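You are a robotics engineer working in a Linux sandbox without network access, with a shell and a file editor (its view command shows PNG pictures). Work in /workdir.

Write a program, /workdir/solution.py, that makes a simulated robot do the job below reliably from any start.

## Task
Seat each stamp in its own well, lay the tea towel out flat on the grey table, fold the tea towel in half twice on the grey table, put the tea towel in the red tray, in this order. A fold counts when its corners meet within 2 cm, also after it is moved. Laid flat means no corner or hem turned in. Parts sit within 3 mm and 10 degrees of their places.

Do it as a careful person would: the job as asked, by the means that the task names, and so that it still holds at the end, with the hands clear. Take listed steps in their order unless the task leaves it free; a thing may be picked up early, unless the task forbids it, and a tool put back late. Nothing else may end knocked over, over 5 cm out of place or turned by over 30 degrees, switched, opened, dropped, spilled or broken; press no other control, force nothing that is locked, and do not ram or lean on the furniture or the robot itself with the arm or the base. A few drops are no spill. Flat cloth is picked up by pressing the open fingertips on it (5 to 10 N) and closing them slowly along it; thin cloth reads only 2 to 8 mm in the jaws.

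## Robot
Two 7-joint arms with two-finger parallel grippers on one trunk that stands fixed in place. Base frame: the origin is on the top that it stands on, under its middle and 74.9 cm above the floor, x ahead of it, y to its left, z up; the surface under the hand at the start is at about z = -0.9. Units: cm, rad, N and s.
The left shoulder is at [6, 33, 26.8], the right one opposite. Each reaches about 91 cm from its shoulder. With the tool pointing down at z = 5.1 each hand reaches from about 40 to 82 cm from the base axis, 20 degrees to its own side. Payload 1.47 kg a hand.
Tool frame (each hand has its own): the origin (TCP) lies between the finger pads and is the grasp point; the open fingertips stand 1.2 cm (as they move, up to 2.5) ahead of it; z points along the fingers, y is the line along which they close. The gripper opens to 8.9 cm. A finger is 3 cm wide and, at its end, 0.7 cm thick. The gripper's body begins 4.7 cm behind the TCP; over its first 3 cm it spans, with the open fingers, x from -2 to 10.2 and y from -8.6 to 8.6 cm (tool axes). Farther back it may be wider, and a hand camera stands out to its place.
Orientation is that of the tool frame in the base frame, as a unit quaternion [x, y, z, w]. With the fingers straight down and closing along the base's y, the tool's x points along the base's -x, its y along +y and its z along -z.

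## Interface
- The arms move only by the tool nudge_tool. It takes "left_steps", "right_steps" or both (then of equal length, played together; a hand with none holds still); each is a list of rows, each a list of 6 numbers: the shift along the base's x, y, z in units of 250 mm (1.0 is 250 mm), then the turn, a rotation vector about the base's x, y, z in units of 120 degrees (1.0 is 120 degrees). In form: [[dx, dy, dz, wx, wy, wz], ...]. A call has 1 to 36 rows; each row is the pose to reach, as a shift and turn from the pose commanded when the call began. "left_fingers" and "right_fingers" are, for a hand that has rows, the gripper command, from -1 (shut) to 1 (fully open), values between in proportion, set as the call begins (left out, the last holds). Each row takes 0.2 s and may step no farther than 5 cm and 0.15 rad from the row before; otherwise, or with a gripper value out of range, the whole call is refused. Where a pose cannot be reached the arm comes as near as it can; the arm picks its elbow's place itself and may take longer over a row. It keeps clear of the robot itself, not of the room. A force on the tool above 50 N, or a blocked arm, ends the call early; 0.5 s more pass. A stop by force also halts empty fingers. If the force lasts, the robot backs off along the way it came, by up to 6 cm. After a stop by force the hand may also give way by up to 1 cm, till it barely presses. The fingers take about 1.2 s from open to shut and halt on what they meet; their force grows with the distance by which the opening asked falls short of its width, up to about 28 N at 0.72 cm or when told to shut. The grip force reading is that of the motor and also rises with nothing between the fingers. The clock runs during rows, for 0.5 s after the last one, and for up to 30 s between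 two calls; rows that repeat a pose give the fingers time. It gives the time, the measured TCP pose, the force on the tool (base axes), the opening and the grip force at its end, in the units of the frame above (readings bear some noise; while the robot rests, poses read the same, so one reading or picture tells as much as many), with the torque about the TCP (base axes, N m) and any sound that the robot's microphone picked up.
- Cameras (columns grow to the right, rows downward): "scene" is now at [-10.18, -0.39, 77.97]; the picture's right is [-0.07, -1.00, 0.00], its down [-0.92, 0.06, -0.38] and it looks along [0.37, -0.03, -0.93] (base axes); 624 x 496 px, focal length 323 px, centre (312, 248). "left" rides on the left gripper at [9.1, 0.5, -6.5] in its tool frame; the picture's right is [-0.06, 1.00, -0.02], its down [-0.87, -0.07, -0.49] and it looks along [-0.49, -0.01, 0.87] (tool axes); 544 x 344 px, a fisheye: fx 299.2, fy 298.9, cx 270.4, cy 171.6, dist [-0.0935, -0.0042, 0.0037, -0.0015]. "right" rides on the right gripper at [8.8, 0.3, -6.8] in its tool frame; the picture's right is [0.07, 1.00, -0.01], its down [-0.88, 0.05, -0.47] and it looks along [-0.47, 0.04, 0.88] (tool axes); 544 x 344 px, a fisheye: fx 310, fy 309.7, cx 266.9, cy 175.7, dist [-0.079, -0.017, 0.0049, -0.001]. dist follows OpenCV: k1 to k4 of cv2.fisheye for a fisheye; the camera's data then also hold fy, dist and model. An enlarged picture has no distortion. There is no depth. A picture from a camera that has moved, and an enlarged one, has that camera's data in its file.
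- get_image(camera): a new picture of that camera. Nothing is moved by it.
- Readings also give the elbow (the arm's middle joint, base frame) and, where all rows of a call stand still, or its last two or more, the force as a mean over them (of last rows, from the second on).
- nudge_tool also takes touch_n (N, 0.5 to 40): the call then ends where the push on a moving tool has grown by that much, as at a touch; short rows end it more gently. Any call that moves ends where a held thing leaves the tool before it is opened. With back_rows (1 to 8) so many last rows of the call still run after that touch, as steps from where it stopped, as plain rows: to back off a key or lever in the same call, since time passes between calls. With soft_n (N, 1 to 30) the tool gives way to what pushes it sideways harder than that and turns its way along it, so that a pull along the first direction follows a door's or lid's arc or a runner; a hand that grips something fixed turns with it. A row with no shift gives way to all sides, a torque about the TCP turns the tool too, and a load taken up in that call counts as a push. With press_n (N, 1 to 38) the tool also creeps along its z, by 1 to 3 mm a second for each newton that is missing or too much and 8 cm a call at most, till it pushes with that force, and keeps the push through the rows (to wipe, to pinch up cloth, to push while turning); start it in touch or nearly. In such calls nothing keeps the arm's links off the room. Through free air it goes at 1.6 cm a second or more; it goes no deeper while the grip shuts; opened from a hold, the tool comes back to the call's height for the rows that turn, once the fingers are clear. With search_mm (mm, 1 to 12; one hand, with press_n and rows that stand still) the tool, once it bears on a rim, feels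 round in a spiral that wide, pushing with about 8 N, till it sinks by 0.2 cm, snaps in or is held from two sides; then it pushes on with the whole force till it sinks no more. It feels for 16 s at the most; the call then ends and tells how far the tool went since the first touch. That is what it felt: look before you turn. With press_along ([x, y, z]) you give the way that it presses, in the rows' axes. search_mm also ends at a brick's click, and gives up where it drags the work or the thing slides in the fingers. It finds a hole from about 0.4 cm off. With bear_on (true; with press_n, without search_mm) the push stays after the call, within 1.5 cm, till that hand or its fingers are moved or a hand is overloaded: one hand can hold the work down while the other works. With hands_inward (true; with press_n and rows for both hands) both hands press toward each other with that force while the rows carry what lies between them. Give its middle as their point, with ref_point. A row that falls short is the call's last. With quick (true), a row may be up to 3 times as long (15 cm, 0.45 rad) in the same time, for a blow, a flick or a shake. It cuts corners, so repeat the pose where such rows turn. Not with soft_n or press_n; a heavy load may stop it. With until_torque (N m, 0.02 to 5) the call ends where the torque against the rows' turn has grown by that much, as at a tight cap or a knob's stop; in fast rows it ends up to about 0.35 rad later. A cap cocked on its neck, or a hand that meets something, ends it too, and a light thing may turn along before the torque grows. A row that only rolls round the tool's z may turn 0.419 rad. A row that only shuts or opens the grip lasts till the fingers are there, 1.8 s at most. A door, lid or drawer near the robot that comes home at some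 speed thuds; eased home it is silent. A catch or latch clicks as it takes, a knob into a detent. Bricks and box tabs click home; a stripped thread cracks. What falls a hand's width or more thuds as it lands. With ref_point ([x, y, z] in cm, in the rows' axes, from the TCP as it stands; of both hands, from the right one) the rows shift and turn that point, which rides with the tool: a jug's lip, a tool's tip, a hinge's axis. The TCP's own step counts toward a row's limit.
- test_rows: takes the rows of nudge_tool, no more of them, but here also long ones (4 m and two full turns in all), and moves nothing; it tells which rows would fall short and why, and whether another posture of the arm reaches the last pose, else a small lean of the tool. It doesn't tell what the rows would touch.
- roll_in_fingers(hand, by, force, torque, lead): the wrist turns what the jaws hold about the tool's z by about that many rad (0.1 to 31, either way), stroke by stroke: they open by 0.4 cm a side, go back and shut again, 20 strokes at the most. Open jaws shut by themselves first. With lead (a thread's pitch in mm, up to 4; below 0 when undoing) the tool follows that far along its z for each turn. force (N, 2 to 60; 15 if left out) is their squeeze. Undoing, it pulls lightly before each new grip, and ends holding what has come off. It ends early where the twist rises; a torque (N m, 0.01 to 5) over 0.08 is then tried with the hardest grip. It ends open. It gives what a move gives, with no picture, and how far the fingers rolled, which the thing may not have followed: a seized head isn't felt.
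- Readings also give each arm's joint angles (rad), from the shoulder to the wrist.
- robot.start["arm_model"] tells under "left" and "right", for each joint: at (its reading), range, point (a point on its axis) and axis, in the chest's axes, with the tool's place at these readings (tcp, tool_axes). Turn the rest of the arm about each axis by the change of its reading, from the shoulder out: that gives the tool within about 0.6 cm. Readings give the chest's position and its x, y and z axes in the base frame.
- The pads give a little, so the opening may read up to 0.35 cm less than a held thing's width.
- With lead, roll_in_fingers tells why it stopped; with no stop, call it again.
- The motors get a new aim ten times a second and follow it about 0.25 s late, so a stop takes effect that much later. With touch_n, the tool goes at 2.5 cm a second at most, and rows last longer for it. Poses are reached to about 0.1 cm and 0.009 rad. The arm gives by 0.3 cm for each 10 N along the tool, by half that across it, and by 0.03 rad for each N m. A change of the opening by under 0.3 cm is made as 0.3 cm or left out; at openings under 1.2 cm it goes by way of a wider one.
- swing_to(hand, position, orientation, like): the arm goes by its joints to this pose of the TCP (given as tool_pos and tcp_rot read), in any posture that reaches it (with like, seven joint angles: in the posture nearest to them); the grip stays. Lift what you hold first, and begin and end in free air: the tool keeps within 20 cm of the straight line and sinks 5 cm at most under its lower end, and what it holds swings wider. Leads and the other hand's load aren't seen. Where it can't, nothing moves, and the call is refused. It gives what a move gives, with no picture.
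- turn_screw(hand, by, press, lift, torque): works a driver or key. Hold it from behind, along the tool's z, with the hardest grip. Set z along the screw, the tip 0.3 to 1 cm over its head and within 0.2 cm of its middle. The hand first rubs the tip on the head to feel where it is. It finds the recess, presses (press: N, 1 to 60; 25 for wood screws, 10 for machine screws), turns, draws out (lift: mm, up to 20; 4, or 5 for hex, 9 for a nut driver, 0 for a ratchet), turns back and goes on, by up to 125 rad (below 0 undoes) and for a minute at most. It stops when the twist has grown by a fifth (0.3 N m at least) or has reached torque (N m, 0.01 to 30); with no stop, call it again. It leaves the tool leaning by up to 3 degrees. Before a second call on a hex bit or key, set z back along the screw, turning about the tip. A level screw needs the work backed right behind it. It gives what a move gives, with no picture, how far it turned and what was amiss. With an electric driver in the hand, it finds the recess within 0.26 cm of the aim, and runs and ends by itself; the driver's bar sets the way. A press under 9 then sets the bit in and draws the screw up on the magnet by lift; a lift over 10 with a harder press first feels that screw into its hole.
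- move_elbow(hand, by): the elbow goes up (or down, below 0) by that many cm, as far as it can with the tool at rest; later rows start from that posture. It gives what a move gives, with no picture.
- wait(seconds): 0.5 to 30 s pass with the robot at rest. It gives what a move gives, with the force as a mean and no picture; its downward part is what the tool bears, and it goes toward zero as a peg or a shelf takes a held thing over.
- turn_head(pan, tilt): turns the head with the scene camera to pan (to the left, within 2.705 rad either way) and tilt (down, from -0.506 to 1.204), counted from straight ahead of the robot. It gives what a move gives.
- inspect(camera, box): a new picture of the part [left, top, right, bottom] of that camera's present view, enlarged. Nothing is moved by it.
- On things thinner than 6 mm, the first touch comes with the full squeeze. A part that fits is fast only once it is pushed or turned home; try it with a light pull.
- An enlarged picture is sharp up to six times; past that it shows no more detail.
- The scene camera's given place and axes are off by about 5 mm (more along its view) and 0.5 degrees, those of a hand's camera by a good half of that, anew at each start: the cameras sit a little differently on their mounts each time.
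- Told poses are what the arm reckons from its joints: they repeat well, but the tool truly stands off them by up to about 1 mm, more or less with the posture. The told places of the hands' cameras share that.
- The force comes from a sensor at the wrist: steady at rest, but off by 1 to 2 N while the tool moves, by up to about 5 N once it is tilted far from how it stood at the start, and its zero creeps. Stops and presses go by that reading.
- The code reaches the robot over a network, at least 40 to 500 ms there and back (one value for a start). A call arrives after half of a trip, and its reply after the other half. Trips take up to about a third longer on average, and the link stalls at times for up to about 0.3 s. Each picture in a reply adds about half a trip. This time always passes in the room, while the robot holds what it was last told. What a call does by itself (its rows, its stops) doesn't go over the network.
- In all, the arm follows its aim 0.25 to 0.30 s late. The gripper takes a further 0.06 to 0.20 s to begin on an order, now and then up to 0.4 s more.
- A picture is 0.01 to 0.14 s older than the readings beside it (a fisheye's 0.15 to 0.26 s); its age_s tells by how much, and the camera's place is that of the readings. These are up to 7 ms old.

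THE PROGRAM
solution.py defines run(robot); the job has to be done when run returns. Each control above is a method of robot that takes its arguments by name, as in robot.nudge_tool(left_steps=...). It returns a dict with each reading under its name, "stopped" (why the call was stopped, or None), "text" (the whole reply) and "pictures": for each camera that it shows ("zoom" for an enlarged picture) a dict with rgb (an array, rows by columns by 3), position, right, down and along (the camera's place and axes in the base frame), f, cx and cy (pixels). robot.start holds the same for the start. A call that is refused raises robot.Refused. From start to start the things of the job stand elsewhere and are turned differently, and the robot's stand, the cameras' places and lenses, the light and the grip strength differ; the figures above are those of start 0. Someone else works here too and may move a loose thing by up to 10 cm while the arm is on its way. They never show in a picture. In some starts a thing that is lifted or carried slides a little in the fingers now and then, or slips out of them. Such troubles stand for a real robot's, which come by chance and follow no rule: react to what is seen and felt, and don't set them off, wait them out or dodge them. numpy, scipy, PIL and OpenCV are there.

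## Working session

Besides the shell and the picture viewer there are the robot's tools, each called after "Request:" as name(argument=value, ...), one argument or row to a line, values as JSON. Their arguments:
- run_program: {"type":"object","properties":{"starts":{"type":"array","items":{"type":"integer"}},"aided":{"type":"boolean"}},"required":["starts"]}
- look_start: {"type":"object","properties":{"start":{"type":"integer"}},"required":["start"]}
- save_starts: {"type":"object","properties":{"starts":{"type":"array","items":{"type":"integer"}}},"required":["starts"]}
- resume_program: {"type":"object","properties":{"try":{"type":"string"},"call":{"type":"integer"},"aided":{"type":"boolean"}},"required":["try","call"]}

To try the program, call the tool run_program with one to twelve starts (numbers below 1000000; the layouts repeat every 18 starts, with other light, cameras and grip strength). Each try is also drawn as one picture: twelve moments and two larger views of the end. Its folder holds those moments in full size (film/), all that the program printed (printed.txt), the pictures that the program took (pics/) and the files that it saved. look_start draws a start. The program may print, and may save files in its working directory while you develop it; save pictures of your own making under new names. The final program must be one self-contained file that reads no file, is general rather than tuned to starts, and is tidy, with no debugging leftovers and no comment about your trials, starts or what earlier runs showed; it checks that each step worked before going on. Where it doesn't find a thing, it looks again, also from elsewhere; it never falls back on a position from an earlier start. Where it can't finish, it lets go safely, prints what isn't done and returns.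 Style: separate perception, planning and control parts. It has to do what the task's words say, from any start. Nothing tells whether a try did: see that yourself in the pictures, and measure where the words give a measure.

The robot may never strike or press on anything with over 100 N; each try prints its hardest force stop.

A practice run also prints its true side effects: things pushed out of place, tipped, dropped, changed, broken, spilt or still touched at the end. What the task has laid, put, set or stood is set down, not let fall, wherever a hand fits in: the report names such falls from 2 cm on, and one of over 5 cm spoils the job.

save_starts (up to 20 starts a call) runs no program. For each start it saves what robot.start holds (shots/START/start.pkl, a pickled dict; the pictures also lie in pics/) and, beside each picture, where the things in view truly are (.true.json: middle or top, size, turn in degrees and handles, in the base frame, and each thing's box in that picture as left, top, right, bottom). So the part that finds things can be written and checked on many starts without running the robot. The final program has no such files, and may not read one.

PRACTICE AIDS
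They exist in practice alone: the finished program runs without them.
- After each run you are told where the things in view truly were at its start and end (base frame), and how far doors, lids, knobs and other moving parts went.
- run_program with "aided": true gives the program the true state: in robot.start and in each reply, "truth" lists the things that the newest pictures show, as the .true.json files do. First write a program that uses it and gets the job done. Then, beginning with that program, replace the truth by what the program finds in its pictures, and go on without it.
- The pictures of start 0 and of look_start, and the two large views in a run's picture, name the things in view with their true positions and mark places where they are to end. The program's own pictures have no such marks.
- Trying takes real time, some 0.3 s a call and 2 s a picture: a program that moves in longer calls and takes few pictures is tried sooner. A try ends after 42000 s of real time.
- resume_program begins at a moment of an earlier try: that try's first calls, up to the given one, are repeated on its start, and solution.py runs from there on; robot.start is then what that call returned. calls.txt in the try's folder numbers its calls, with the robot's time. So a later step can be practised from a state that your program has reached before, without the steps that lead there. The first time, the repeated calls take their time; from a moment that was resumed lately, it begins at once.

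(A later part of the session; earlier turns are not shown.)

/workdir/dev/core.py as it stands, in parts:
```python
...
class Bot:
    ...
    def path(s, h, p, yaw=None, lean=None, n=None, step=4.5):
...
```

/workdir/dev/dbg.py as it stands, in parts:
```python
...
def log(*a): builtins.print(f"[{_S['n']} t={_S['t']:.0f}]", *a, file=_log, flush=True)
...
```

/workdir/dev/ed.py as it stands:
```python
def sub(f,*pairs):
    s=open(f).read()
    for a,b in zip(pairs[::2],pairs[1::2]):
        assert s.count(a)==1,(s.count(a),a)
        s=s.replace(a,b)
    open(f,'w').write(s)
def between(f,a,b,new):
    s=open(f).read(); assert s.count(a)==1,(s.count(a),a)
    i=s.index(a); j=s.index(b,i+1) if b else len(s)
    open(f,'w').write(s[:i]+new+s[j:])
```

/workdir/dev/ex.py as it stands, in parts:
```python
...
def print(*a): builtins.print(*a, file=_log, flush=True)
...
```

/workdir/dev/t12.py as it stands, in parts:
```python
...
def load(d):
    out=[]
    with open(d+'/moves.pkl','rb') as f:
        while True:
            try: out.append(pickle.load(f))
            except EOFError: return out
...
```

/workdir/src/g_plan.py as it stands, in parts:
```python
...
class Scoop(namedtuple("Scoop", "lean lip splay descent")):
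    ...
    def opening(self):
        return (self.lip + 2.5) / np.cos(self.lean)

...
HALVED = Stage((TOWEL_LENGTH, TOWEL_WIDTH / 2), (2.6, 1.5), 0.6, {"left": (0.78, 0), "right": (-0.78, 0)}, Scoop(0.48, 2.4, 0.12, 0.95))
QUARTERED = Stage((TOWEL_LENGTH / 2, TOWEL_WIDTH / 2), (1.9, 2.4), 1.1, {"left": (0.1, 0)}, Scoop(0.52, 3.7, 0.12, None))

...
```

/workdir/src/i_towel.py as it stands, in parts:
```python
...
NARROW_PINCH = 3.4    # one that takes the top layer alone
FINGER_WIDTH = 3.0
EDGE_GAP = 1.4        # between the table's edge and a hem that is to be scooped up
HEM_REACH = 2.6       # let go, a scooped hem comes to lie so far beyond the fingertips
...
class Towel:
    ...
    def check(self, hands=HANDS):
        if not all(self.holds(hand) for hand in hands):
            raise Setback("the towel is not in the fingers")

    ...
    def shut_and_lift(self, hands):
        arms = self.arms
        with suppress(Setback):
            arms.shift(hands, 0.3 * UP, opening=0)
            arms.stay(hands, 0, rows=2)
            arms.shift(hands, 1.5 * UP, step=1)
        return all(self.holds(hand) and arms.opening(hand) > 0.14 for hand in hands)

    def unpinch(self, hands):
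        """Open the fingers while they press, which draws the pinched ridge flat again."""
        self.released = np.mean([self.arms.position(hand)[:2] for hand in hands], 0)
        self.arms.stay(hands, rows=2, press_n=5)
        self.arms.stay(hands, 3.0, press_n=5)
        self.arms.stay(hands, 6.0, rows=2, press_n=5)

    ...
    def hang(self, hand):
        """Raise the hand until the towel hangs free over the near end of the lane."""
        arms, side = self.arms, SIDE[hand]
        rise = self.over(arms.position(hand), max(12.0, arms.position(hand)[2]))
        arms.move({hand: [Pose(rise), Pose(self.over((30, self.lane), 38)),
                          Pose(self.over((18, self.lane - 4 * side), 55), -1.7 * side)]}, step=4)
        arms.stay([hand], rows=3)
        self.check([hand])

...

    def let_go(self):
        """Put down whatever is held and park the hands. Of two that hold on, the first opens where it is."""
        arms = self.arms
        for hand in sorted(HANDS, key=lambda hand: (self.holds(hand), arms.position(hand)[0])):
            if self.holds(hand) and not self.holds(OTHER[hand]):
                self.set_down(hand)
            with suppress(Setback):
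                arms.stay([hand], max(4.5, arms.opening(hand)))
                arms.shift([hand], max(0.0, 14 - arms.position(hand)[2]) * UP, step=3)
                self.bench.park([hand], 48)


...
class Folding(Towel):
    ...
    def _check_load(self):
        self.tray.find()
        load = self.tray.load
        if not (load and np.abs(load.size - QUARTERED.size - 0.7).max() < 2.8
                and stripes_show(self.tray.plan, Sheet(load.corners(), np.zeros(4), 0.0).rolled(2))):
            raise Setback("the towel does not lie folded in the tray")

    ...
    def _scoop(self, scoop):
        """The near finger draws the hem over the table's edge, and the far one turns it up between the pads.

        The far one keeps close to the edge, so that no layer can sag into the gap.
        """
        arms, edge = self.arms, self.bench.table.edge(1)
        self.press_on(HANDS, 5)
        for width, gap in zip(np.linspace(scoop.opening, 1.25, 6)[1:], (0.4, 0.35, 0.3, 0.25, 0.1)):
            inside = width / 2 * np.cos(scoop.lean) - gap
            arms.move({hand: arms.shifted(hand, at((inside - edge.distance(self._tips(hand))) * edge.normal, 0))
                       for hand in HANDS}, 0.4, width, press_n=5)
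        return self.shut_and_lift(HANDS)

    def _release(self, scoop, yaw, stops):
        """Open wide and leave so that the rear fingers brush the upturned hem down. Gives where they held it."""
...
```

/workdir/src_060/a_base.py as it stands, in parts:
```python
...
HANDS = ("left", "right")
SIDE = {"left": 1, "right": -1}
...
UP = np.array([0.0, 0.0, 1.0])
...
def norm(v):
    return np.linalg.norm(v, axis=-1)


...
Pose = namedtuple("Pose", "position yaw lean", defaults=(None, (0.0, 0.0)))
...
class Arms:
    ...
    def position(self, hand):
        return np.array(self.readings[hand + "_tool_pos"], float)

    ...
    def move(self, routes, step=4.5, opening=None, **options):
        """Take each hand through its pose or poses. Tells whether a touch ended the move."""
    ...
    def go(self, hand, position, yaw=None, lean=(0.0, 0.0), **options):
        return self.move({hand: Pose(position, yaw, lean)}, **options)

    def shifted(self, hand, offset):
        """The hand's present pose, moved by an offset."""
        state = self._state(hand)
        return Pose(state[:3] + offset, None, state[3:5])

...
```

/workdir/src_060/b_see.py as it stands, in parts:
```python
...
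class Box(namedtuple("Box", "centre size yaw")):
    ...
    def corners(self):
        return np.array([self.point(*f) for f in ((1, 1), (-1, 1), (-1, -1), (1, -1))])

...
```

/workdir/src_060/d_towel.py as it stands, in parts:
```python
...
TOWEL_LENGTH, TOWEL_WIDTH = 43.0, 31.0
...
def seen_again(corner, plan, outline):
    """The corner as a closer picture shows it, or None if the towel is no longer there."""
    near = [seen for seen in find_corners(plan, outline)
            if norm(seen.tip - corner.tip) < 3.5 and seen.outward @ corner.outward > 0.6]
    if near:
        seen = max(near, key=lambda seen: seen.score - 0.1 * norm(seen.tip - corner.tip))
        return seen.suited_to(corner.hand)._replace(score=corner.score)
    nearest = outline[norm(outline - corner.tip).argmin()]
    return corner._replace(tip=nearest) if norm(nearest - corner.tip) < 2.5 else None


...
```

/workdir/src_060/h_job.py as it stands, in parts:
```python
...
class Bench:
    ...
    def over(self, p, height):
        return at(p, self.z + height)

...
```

```bash
cd /workdir; sed -n '/^class Box/,$p' src/b_see.py; cat dev/e26.py; grep -h "SCOOP" runs/060_start*/log.txt | sed 's/\[[0-9., -]*\]//g' | awk '{$1="";$2=""; print}' | tail -70 | tr '\n' ';' | cut -c1-4000
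```

```text
class Box(namedtuple("Box", "centre size yaw")):
    """A level rectangle; size[0] is its extent along yaw."""

    @classmethod
    def around(cls, points):
        """The least one around the points, with its yaw within 45 degrees of x."""
        centre, size, degrees = cv2.minAreaRect(np.asarray(points, np.float32))
        swapped = round(degrees / 90) % 2
        return cls(np.array(centre), np.array(size[::-1] if swapped else size),
                   np.radians(degrees - 90 * round(degrees / 90)))

    def point(self, ahead, left):
        """The point at those fractions (-1 to 1) of the half extents."""
        return self.centre + turned(self.size / 2 * (ahead, left), self.yaw)

    def lengthwise(self, about):
        """The same rectangle, with its yaw along its long side and as near as can be to about."""
        yaw = self.yaw + (np.pi / 2 if self.size[1] > self.size[0] else 0.0)
        return Box(self.centre, np.sort(self.size)[::-1], about + wrap(yaw - about, np.pi))

    def corners(self):
        return np.array([self.point(*f) for f in ((1, 1), (-1, 1), (-1, -1), (1, -1))])

    def depth(self, points):
        """How far the points lie inside."""
        return (self.size / 2 - np.abs(turned(np.asarray(points)[..., :2] - self.centre, -self.yaw))).min(-1)

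    def edge(self, ahead):
        """The far (1) or near (-1) edge, with the inside as its positive side."""
        return Line(self.point(ahead, 0), -ahead * direction(self.yaw))


# ======================================================================================
# Perception: table and tray
# ======================================================================================

TABLE_DEPTH = 79.0
EDGE_ROUNDING = 0.35      # the table's edge lies so far beyond its level top
TRAY_HEIGHT, TRAY_FLOOR = 2.9, 0.4


def bare_table(plan):
    grey = plan.seen & (np.abs(plan.yellow) < 0.03) & (np.abs(plan.red) < 0.04)
    return largest(plan.opened(plan.closed(grey, plan.cell), 0.6))


def find_table(plan):
    """The table's top, from its far edge and its ends."""
    bare = bare_table(plan)
    rim = plan.xy[bare & (np.cumsum(bare[::-1], 0)[::-1] == 1)]
    yaws = np.arange(-0.3, 0.3, 0.002)
    depths = direction(yaws) @ rim.T
    middles = np.median(depths, 1)
    best = np.exp(-((depths - middles[:, None]) / 0.4) ** 2).sum(1).argmax()
    right, left = np.percentile(turned(plan.xy[bare], -yaws[best])[:, 1], (0.1, 99.9))
    centre = turned((middles[best] - TABLE_DEPTH / 2, (left + right) / 2), yaws[best])
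    return Box(centre, np.array([TABLE_DEPTH, left - right]), yaws[best])


def with_edge_of(table, seen):
    """The table, moved so that its far edge lies where a closer picture shows it."""
    if np.abs(table.edge(1).distance(seen.corners()[[0, 3]])).max() > 3:
        return table
    aside = turned(table.centre - seen.centre, -seen.yaw)[1]
    return Box(seen.centre + turned((EDGE_ROUNDING, aside), seen.yaw), table.size, seen.yaw)


def tray_mask(plan):
    broad = plan.opened(plan.red > 0.45, 3.0)
    return plan.grown(broad, 1.6) & (plan.red > 0.3)


def find_tray(plan):
    """The outline of the tray, empty or loaded, or None: where both its floor and its rim can be."""
    for red in (largest(tray_mask(plan)), hull(largest(plan.red > 0.4))):
        red &= plan.sample(red, plan.view.slide(at(plan.xy, plan.z + TRAY_HEIGHT), plan.z)) > 0.5
        box = Box.around(plan.xy[red]) if plan.area(red) > 450 else None
        if box and 19.5 < box.size.min() < 28 and 25 < box.size.max() < 34:
            return box
    return None


def load_of(tray, plan):
    """The outline of what lies in the tray, or None."""
    pale = largest(plan.opened(plan.closed((tray.depth(plan.xy) > 0) & plan.seen & (plan.red < 0.3), 0.4), 1.5))
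    return Box.around(plan.xy[pale]).lengthwise(tray.yaw) if plan.area(pale) > 50 else None

# whole job, with one forced restart after a fold or after loading
_sr = Spreading.run
def _sr2(self, handled):
    _S["rounds"] = _S.get("rounds", 0) + 1
    if _S["rounds"] > 5: raise RuntimeError("enough")
    log("ROUND", _S["rounds"])
    return _sr(self, handled)
Spreading.run = _sr2
def _force(name):
    f = getattr(Folding, name)
    def g(self, sheet):
        r = f(self, sheet)
        key = round(self.arms.robot.start["pictures"]["left"]["f"] + self.arms.robot.start["pictures"]["right"]["cx"], 1)
        if MODES.get(key, "put_in_tray") == name and not _S.get("forced"):
            _S["forced"] = True
            raise Setback("forced")
        return r
    setattr(Folding, name, g)
for _n in ("first_fold", "second_fold", "put_in_tray"): _force(_n)
  SCOOP [('l', , 0.2, 10.4), ('r', , 0.2, 3.7)];  SCOOP [('l', , 0.29, 11.3), ('r', , 0.29, 11.2)];  SCOOP [('l', , 0.4, 28.1), ('r', , 0.43, 27.3)];  SCOOP [('l', , 0.21, 28.6), ('r', , 0.21, 28.3)];  SCOOP [('l', , 0.24, 27.0), ('r', , 0.28, 28.3)];  SCOOP [('l', , 0.38, 27.8), ('r', , 0.38, 27.9)];  SCOOP [('l', , 0.24, 3.5), ('r', , 0.24, 7.7)];  SCOOP [('l', , 0.24, 27.6), ('r', , 0.24, 27.8)];  SCOOP [('l', , 0.38, 28.1), ('r', , 0.45, 18.4)];  SCOOP [('l', , 0.2, 28.3), ('r', , 0.2, 27.4)];  SCOOP [('l', , 0.28, 27.9), ('r', , 0.32, 10.9)];  SCOOP [('l', , 0.4, 27.7), ('r', , 0.44, 28.0)];  SCOOP [('l', , 0.2, 27.6), ('r', , 0.2, 27.6)];  SCOOP [('l', , 0.28, 27.5), ('r', , 0.28, 28.0)];  SCOOP [('l', , 0.4, 27.7), ('r', , 0.4, 27.6)];  SCOOP [('l', , 0.2, 28.2), ('r', , 0.2, 8.8)];  SCOOP [('l', , 0.29, 27.6), ('r', , 0.23, 28.0)];  SCOOP [('l', , 0.43, 16.2), ('r', , 0.43, 28.1)];  SCOOP [('l', , 0.2, 24.7), ('r', ,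 0.2, 24.4)];  SCOOP [('l', , 0.24, 25.0), ('r', , 0.27, 25.1)];  SCOOP [('l', , 0.44, 25.3), ('r', , 0.53, 2.9)];  SCOOP [('l', , 0.2, 7.0), ('r', , 0.2, 5.9)];  SCOOP [('l', , 0.27, 11.7), ('r', , 0.36, 3.9)];  SCOOP [('l', , 0.41, 24.7), ('r', , 0.56, 18.1)];  SCOOP [('l', , 0.21, 6.7), ('r', , 0.21, 28.0)];  SCOOP [('l', , 0.29, 7.7), ('r', , 0.25, 27.6)];  SCOOP [('l', , 0.4, 27.8), ('r', , 0.44, 27.9)];  SCOOP [('l', , 0.21, 28.1), ('r', , 0.21, 28.5)];  SCOOP [('l', , 0.32, 7.8), ('r', , 0.32, 6.5)];  SCOOP [('l', , 0.4, 27.8), ('r', , 0.44, 27.9)];  SCOOP [('l', , 0.2, 28.0), ('r', , 0.2, 27.8)];  SCOOP [('l', , 0.24, 27.4), ('r', , 0.27, 9.3)];  SCOOP [('l', , 0.48, 4.1), ('r', , 1.12, 18.4)];  SCOOP [('l', , 0.2, 7.9), ('r', , 0.2, 27.8)];  SCOOP [('l', , 0.24, 27.4), ('r', , 0.24, 28.0)];  SCOOP [('l', , 0.41, 28.1), ('r', , 0.44, 27.6)];  SCOOP [('l', , 0.19, 20.7), ('r', , 0.19, 20.2)];  SCOOP [('l', , 0.27, 9.1), ('r', , 0.27, 21.2)];  SCOOP [('l', , 0.41, 20.6), ('r', , 0.49, 14.0)];  SCOOP [('l', , 0.19, 20.6), ('r', , 0.24, 6.4)];  SCOOP [('l', , 0.27, 20.7), ('r', , 0.32, 8.2)];  SCOOP [('l', , 0.43, 20.8), ('r', , 0.51, 12.9)];  SCOOP [('l', , 0.19, 8.7), ('r', , 0.19, 28.5)];  SCOOP [('l', , 0.28, 28.1), ('r', , 0.28, 12.7)];  SCOOP [('l', , 0.4, 27.7), ('r', , 0.4, 27.9)];  SCOOP [('l', , 0.24, 5.1), ('r', , 0.2, 6.2)];  SCOOP [('l', , 0.28, 24.1), ('r', , 0.28, 23.6)];  SCOOP [('l', , 0.44, 23.7), ('r', , 0.44, 24.2)];  SCOOP [('l', , 0.2, 2.8), ('r', , 0.24, 2.7)];  SCOOP [('l', , 0.36, 8.4), ('r', , 0.28, 23.6)];  SCOOP [('l', , 1.28, 23.9), ('r', , 0.44, 24.2)];  SCOOP [('l', , 0.2, 21.4), ('r', , 0.25, 3.1)];  SCOOP [('l', , 0.28, 20.9), ('r', , 0.28, 8.9)];  SCOOP [('l', , 0.4, 20.5), ('r', , 0.45, 21.0)];  SCOOP [('l', , 0.2, 21.3), ('r', , 0.2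, 8.2)];  SCOOP [('l', , 0.33, 3.1), ('r', , 0.33, 5.1)];  SCOOP [('l', , 0.53, 5.1), ('r', , 0.45, 20.2)];  SCOOP [('l', , 0.2, 21.4), ('r', , 0.2, 21.0)];  SCOOP [('l', , 0.28, 20.0), ('r', , 0.28, 10.5)];  SCOOP [('l', , 0.39, 12.8), ('r', , 0.45, 20.6)];
```

```bash
cd /workdir; grep -n -A8 "1.12, 18.4" runs/060_start90/log.txt | cut -c1-260; grep -l "1.28, 23.9" runs/060_start*/log.txt; grep -h -A6 "1.28, 23.9" runs/060_start*/log.txt | cut -c1-260; cat dev/mv.py
```

```text
87:[618 t=1098] SCOOP [('l', [61.55, 5.52, -0.07], 0.48, 4.1), ('r', [60.76, -7.98, 0.04], 1.12, 18.4)]
88-[619 t=1098] scooped d03 d12 d01 d32 [0.1, 1.6, 0.8, 1.0] all 1.6 0.23 C [[61.8, -8.5, 1.6], [62.2, -8.2, 2.2], [61.0, -9.1, 1.7], [61.9, -8.6, 1.6]] yaw -0.058 z -0.86
89-[624 t=1116] FEET [('l', [49.76, 30.42, 1.14], 0.48, 4.3), ('r', [48.91, 16.93, 1.11], 1.12, 18.7)]
90-[625 t=1116] placed d03 d12 d01 d32 [3.1, 1.5, 8.8, 12.3] all 12.3 0.23 C [[54.3, 23.8, 0.5], [50.0, 16.7, 3.4], [48.9, 15.9, 2.8], [53.9, 26.7, -0.4]] yaw -0.058 z -0.86
91-[632 t=1125] released d03 d12 d01 d32 [2.9, 2.2, 7.9, 11.5] all 11.5 0.24 C [[54.4, 23.8, 0.3], [51.8, 16.4, -0.4], [50.0, 15.9, 0.8], [54.0, 26.6, -0.3]] yaw -0.058 z -0.86
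92-[641 t=1135] LOADED d03 d12 d01 d32 [2.6, 1.9, 8.2, 11.2] all 11.2 0.24 C [[54.6, 24.1, 0.5], [51.8, 16.4, -0.4], [50.2, 16.0, 0.5], [54.0, 26.5, -0.3]] yaw -0.058 z -0.86
93-[647 t=1144] TRAY [41.13 24.23] [29.   22.29] -3.8 (array([1.16, 1.79]), array([24.  , 16.07]))
94-[647 t=1144] SETBACK forced ['run', 'run', 'work']
95-[660 t=1165] TRAY [41.11 24.19] [29.02 22.37] -3.6 (array([1.17, 1.79]), array([23.96, 16.14]))
runs/060_start93/log.txt
[977 t=1779] SCOOP [('l', [56.8, 6.33, 0.04], 1.28, 23.9), ('r', [57.05, -6.68, 0.3], 0.44, 24.2)]
[978 t=1779] scooped d03 d12 d01 d32 [0.3, 0.8, 0.4, 0.6] all 0.8 0.23 C [[58.3, -7.3, 2.4], [58.4, -7.7, 2.4], [58.1, -7.4, 1.7], [58.2, -7.6, 2.3]] yaw 0.022 z -0.27
[983 t=1798] FEET [('l', [48.15, 30.67, 1.79], 1.28, 23.8), ('r', [48.4, 17.66, 1.75], 0.44, 24.1)]
[984 t=1798] placed d03 d12 d01 d32 [0.4, 0.9, 0.4, 0.7] all 0.9 0.21 C [[49.0, 17.1, 4.2], [49.1, 16.7, 4.3], [49.0, 17.0, 3.5], [48.9, 16.7, 4.1]] yaw 0.022 z -0.27
[991 t=1808] released d03 d12 d01 d32 [0.6, 0.6, 1.4, 1.5] all 1.5 0.25 C [[51.4, 17.2, 1.8], [51.9, 16.6, 0.6], [51.5, 16.9, 0.3], [50.9, 16.8, 1.7]] yaw 0.022 z -0.27
[1000 t=1819] LOADED d03 d12 d01 d32 [0.7, 0.6, 1.1, 1.2] all 1.2 0.25 C [[51.5, 17.2, 1.4], [51.9, 16.6, 0.6], [51.5, 16.9, 0.3], [50.9, 16.8, 1.3]] yaw 0.022 z -0.27
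[1006 t=1829] TRAY [41.13 24.06] [26.84 22.99] 1.0 (array([0.3 , 0.15]), array([21.8, 16.3]))
"""mv.py RUNDIR from to : readings after each move"""
import sys,pickle,numpy as np
f=open('runs/'+sys.argv[1]+'/moves.pkl','rb')
while True:
    try: m=pickle.load(f)
    except EOFError: break
    if int(sys.argv[2])<=m['n']<=int(sys.argv[3]):
        a=m['after'];k=m['args'];hs=[h for h in('left','right') if h+'_steps' in k]
        print(m['n'],m['name'],round(a['t'],1),{x:(len(v) if 'steps' in x else round(v,2) if isinstance(v,float) else v) for x,v in k.items()},[(a[h+'_tool_pos'],a[h+'_wrist_force'],a[h+'_grip_width']) for h in hs],a['stopped'] or '')
```

```bash
cd /workdir; python3 dev/mv.py 060_start90 613 623 | cut -c1-270; python3 dev/mv.py 060_start93 973 978 | cut -c1-270
```

```text
613 nudge_tool 1091.7 {'left_steps': 2, 'right_steps': 2, 'left_fingers': -0.19, 'right_fingers': -0.19, 'press_n': 5} [([61.83, 5.49, 0.83], [-3.0, -0.7, 14.2], 3.81), ([60.96, -7.98, 0.82], [-2.7, 0.9, 14.3], 3.81)] 
614 nudge_tool 1092.9 {'left_steps': 2, 'right_steps': 2, 'left_fingers': -0.46, 'right_fingers': -0.46, 'press_n': 5} [([62.33, 5.52, 1.17], [-3.4, -0.5, 14.3], 2.4), ([61.53, -7.99, 1.16], [-2.2, 0.8, 13.0], 2.6)] 
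615 nudge_tool 1094.4 {'left_steps': 1, 'right_steps': 1, 'left_fingers': -0.72, 'right_fingers': -0.72, 'press_n': 5} [([62.69, 5.59, 1.39], [-3.2, 0.5, 13.8], 1.45), ([61.92, -8.01, 1.42], [-2.1, 1.0, 13.1], 1.45)] 
616 nudge_tool 1096.0 {'left_steps': 1, 'right_steps': 1, 'left_fingers': -1.0, 'right_fingers': -1.0} [([62.77, 5.6, 1.66], [-1.7, 0.1, 13.2], 0.8), ([61.92, -8.07, 1.49], [-0.6, 1.2, 9.7], 1.21)] 
617 nudge_tool 1097.2 {'left_steps': 2, 'right_steps': 2, 'left_fingers': -1.0, 'right_fingers': -1.0} [([62.76, 5.6, 1.67], [-1.6, 0.2, 13.2], 0.8), ([61.92, -8.07, 1.49], [-0.5, 1.2, 9.6], 1.21)] 
618 nudge_tool 1098.4 {'left_steps': 2, 'right_steps': 2} [([62.58, 5.76, 2.25], [-0.4, -0.5, -0.1], 0.48), ([61.76, -8.35, 2.36], [0.7, 1.0, 0.2], 1.12)] 
620 nudge_tool 1103.3 {'left_steps': 18, 'right_steps': 18} [([46.07, 6.68, 27.44], [0.0, -0.3, -0.5], 0.48), ([45.26, -7.4, 27.54], [0.7, 0.7, 0.2], 1.12)] 
621 nudge_tool 1108.1 {'left_steps': 20, 'right_steps': 20} [([32.65, 31.88, 26.92], [-0.3, 0.1, -0.3], 0.48), ([31.71, 17.8, 26.99], [0.7, 0.8, 0.2], 1.12)] 
622 nudge_tool 1109.6 {'left_steps': 3, 'right_steps': 3} [([32.66, 31.85, 26.92], [-0.2, -0.1, -0.2], 0.48), ([31.73, 17.75, 26.96], [0.7, 0.9, 0.1], 1.12)] 
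623 nudge_tool 1115.0 {'left_steps': 23, 'right_steps': 23} [([50.44, 30.72, 3.62], [-0.4, -0.6, 0.1], 0.48), ([49.55, 16.61, 3.55], [0.6, 1.0, 0.3], 1.12)] 
973 nudge_tool 1772.8 {'left_steps': 1, 'right_steps': 1, 'left_fingers': -0.46, 'right_fingers': -0.46, 'press_n': 5} [([57.9, 6.3, 1.48], [-3.1, -1.7, 18.8], 2.64), ([58.2, -6.68, 1.54], [-5.3, -1.0, 21.4], 2.48)] 
974 nudge_tool 1774.4 {'left_steps': 1, 'right_steps': 1, 'left_fingers': -0.72, 'right_fingers': -0.72, 'press_n': 5} [([58.19, 6.33, 1.78], [-5.1, -1.3, 19.8], 1.56), ([58.5, -6.73, 1.82], [-4.7, -0.2, 20.3], 1.48)] 
975 nudge_tool 1776.0 {'left_steps': 1, 'right_steps': 1, 'left_fingers': -1.0, 'right_fingers': -1.0} [([58.18, 6.35, 1.83], [-3.1, -2.3, 15.6], 1.36), ([58.6, -6.77, 2.12], [-4.5, -1.9, 20.3], 0.84)] 
976 nudge_tool 1777.3 {'left_steps': 2, 'right_steps': 2, 'left_fingers': -1.0, 'right_fingers': -1.0} [([58.18, 6.35, 1.83], [-3.0, -2.4, 15.5], 1.36), ([58.6, -6.77, 2.12], [-4.3, -2.1, 20.6], 0.84)] 
977 nudge_tool 1779.3 {'left_steps': 2, 'right_steps': 2} [([58.06, 6.66, 2.24], [-0.2, -2.5, -0.7], 1.28), ([58.32, -6.97, 2.49], [-1.0, 1.0, 1.2], 0.44)] 
```

```bash
cd /workdir; cat > dev/t64.py <<'E'
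"""loads and packets against the true spread"""
import re,glob,sys
for run in sys.argv[1:]:
  for f in sorted(glob.glob(f'runs/{run}_start*/log.txt')):
    L=open(f).read().split('\n'); out=[]
    for i,l in enumerate(L):
        if ' FOLD2 ' in l and ' all ' in l:
            s=[x for x in L[:i] if 'SHEET' in x][-1]
            out.append('F2 '+re.search(r'all (\S+)',l)[1]+' '+' '.join(f'{float(x):.1f}' for x in re.search(r'sides \[(.*?)\]',s)[1].split())+' g%.1f'%max(map(float,re.search(r'gaps \[(.*?)\]',s)[1].split())))
        if ' LOADED ' in l and ' all ' in l:
            t=[x for x in L[i:] if 'TRAY' in x]
            m=t and re.findall(r'array\(\[(.*?)\]\)',t[0])
            out.append('LD '+re.search(r'all (\S+)',l)[1]+' '+(' '.join(f'{float(x):.1f}' for x in m[1].split(',')) if m else '-'))
    print(f[5:-8].replace('_start',':'),' | '.join(out))
E
ls runs | sed 's/_.*//' | uniq -c | tail -12 | tr '\n' ' '; python3 dev/t64.py 052 060
```

```text
      1 049       1 050       1 051      12 052       1 053       1 054       1 055       1 056       1 057       1 058       1 059      12 060 052:1002 F2 1.4 21.2 15.3 21.7 16.1 g0.4 | LD 0.7 21.3 15.7
052:1010 F2 1.6 21.4 15.6 21.3 15.6 g0.8 | LD 1.6 21.0 15.5
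052:1011 F2 1.5 21.9 16.4 21.9 15.8 g1.1 | LD 2.2 21.6 16.1
052:1012 F2 1.1 21.5 16.1 21.7 15.9 g0.5 | LD 0.9 21.6 15.9
052:1013 
052:1014 F2 0.9 21.3 15.4 21.5 16.0 g0.3
052:1021 F2 0.9 21.7 15.3 21.2 15.8 g0.4 | LD 8.8 21.1 15.6 | F2 0.9 21.9 15.6 21.1 16.3 g0.6 | LD 1.0 21.5 15.8
052:1035 F2 2.4 21.8 16.1 21.6 16.1 g0.9 | LD 1.6 22.3 16.3 | F2 1.7 21.9 16.2 21.4 15.5 g1.2 | LD 5.7 22.2 19.1
052:1049 F2 2.1 21.9 15.6 21.8 16.0 g0.4 | LD 2.0 22.1 15.9 | F2 1.2 21.1 15.3 22.3 16.1 g0.5 | LD 3.4 22.2 16.1
052:1056 F2 1.2 21.3 16.1 21.7 16.0 g0.3 | LD 1.2 22.0 16.3 | F2 2.4 20.2 15.8 21.6 15.5 g0.3 | LD 2.4 22.3 15.8
052:1059 F2 1.6 19.9 16.0 20.1 15.9 g0.4 | LD 1.3 21.6 16.2
052:1096 F2 1.6 21.5 16.0 21.9 16.0 g0.4
060:84 F2 1.1 21.3 16.1 21.3 15.7 g0.4 | LD 1.2 21.6 16.1
060:85 F2 0.6 22.1 16.0 20.9 15.9 g1.0 | LD 1.0 21.3 15.8 | F2 1.6 21.7 15.7 21.2 16.2 g0.6 | LD 1.5 21.3 16.1
060:86 F2 2.0 21.8 16.7 22.1 15.8 g0.9 | LD 1.8 22.1 16.5 | F2 1.6 21.5 16.0 21.6 15.9 g0.6 | LD 1.7 22.1 16.2
060:87 F2 1.0 21.4 16.1 21.3 15.9 g0.4 | LD 1.1 21.6 16.0
060:88 F2 2.6 21.9 16.0 21.7 15.9 g0.5 | LD 2.9 21.9 16.5 | F2 1.4 21.3 15.7 22.3 16.1 g0.4 | LD 1.9 22.0 16.2
060:89 F2 0.8 21.5 16.1 21.3 16.0 g0.6 | LD 1.1 21.3 16.1 | F2 1.7 21.6 16.2 21.2 15.6 g0.9 | LD 1.9 21.5 16.4
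060:90 F2 1.9 22.1 16.3 21.7 15.6 g1.1 | LD 11.2 24.0 16.1 | F2 1.6 21.7 15.8 22.2 15.9 g1.0 | LD 1.4 22.1 16.3
060:91 F2 1.2 21.7 15.8 22.4 16.7 g0.6 | LD 1.1 22.1 16.3 | F2 1.4 22.2 16.4 21.8 15.9 g0.8 | LD 1.8 21.6 16.0
060:92 F2 1.4 21.7 16.0 21.7 16.1 g0.5 | LD 1.2 21.6 16.0
060:93 F2 1.4 21.7 16.4 21.8 15.9 g0.6 | LD 1.3 22.1 16.4 | F2 1.4 21.6 15.2 21.6 16.0 g0.5 | LD 1.2 21.8 16.3
060:94 F2 1.4 21.8 15.7 21.7 16.4 g0.5 | LD 1.2 22.0 16.5 | F2 1.5 21.9 16.0 21.9 15.9 g0.7 | LD 1.4 22.1 16.0
060:95 F2 0.7 21.8 15.5 21.8 15.9 g0.5 | LD 0.7 21.7 15.8
```

```bash
cd /workdir; cat > /tmp/p.py <<'E'
import sys; sys.path.insert(0,'dev')
from ed import *
sub('src/d_towel.py','norm(seen.tip - corner.tip) < 3.5 and','norm(seen.tip - corner.tip) < 5 and','if norm(nearest - corner.tip) < 2.5 else None','if norm(nearest - corner.tip) < 4.5 else None')
between('src/i_towel.py','        arms, side = self.arms, SIDE[hand]\n        with suppress(Setback):\n            self.hang(hand)','    def let_go','''        arms = self.arms
        bounds = (22, self.lane - 19), (self.edge - 8, min(self.lane + 19, self.tray.box.corners()[:, 1].min() - 10))
        with suppress(Setback):
            self.hang(hand)
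            end = np.clip((self.edge, self.lane + TOWEL_LENGTH * SIDE[hand]), *bounds)
            arms.move({hand: [arms.shifted(hand, -8 * UP), Pose(self.over(end, 4.0))]}, step=3)
        with suppress(Setback):
            self.check([hand])
            arms.go(hand, self.over(np.clip(arms.position(hand)[:2], *bounds), 4.0), step=3)
            self.unpinch([hand])

''')
sub('src/i_towel.py','''        return self.shut_and_lift(HANDS)

    def _release''','''        return self.shut_and_lift(HANDS) and all(arms.opening(hand) < JAMMED for hand in HANDS)

    def _release''',
'FINGER_WIDTH = 3.0\n','JAMMED = 0.8          # shut no farther than this, the fingers hold a wad and let the other layers slip\nFINGER_WIDTH = 3.0\n',
'np.abs(load.size - QUARTERED.size - 0.7).max() < 2.8','np.abs(load.size - QUARTERED.size).max() < 1.8')
sub('src/g_plan.py','(1.9, 2.4), 1.1','(1.8, 1.9), 1.1')
E
python3 /tmp/p.py; sh dev/b.sh dev/full.py
```

```text
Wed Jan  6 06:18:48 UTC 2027
```

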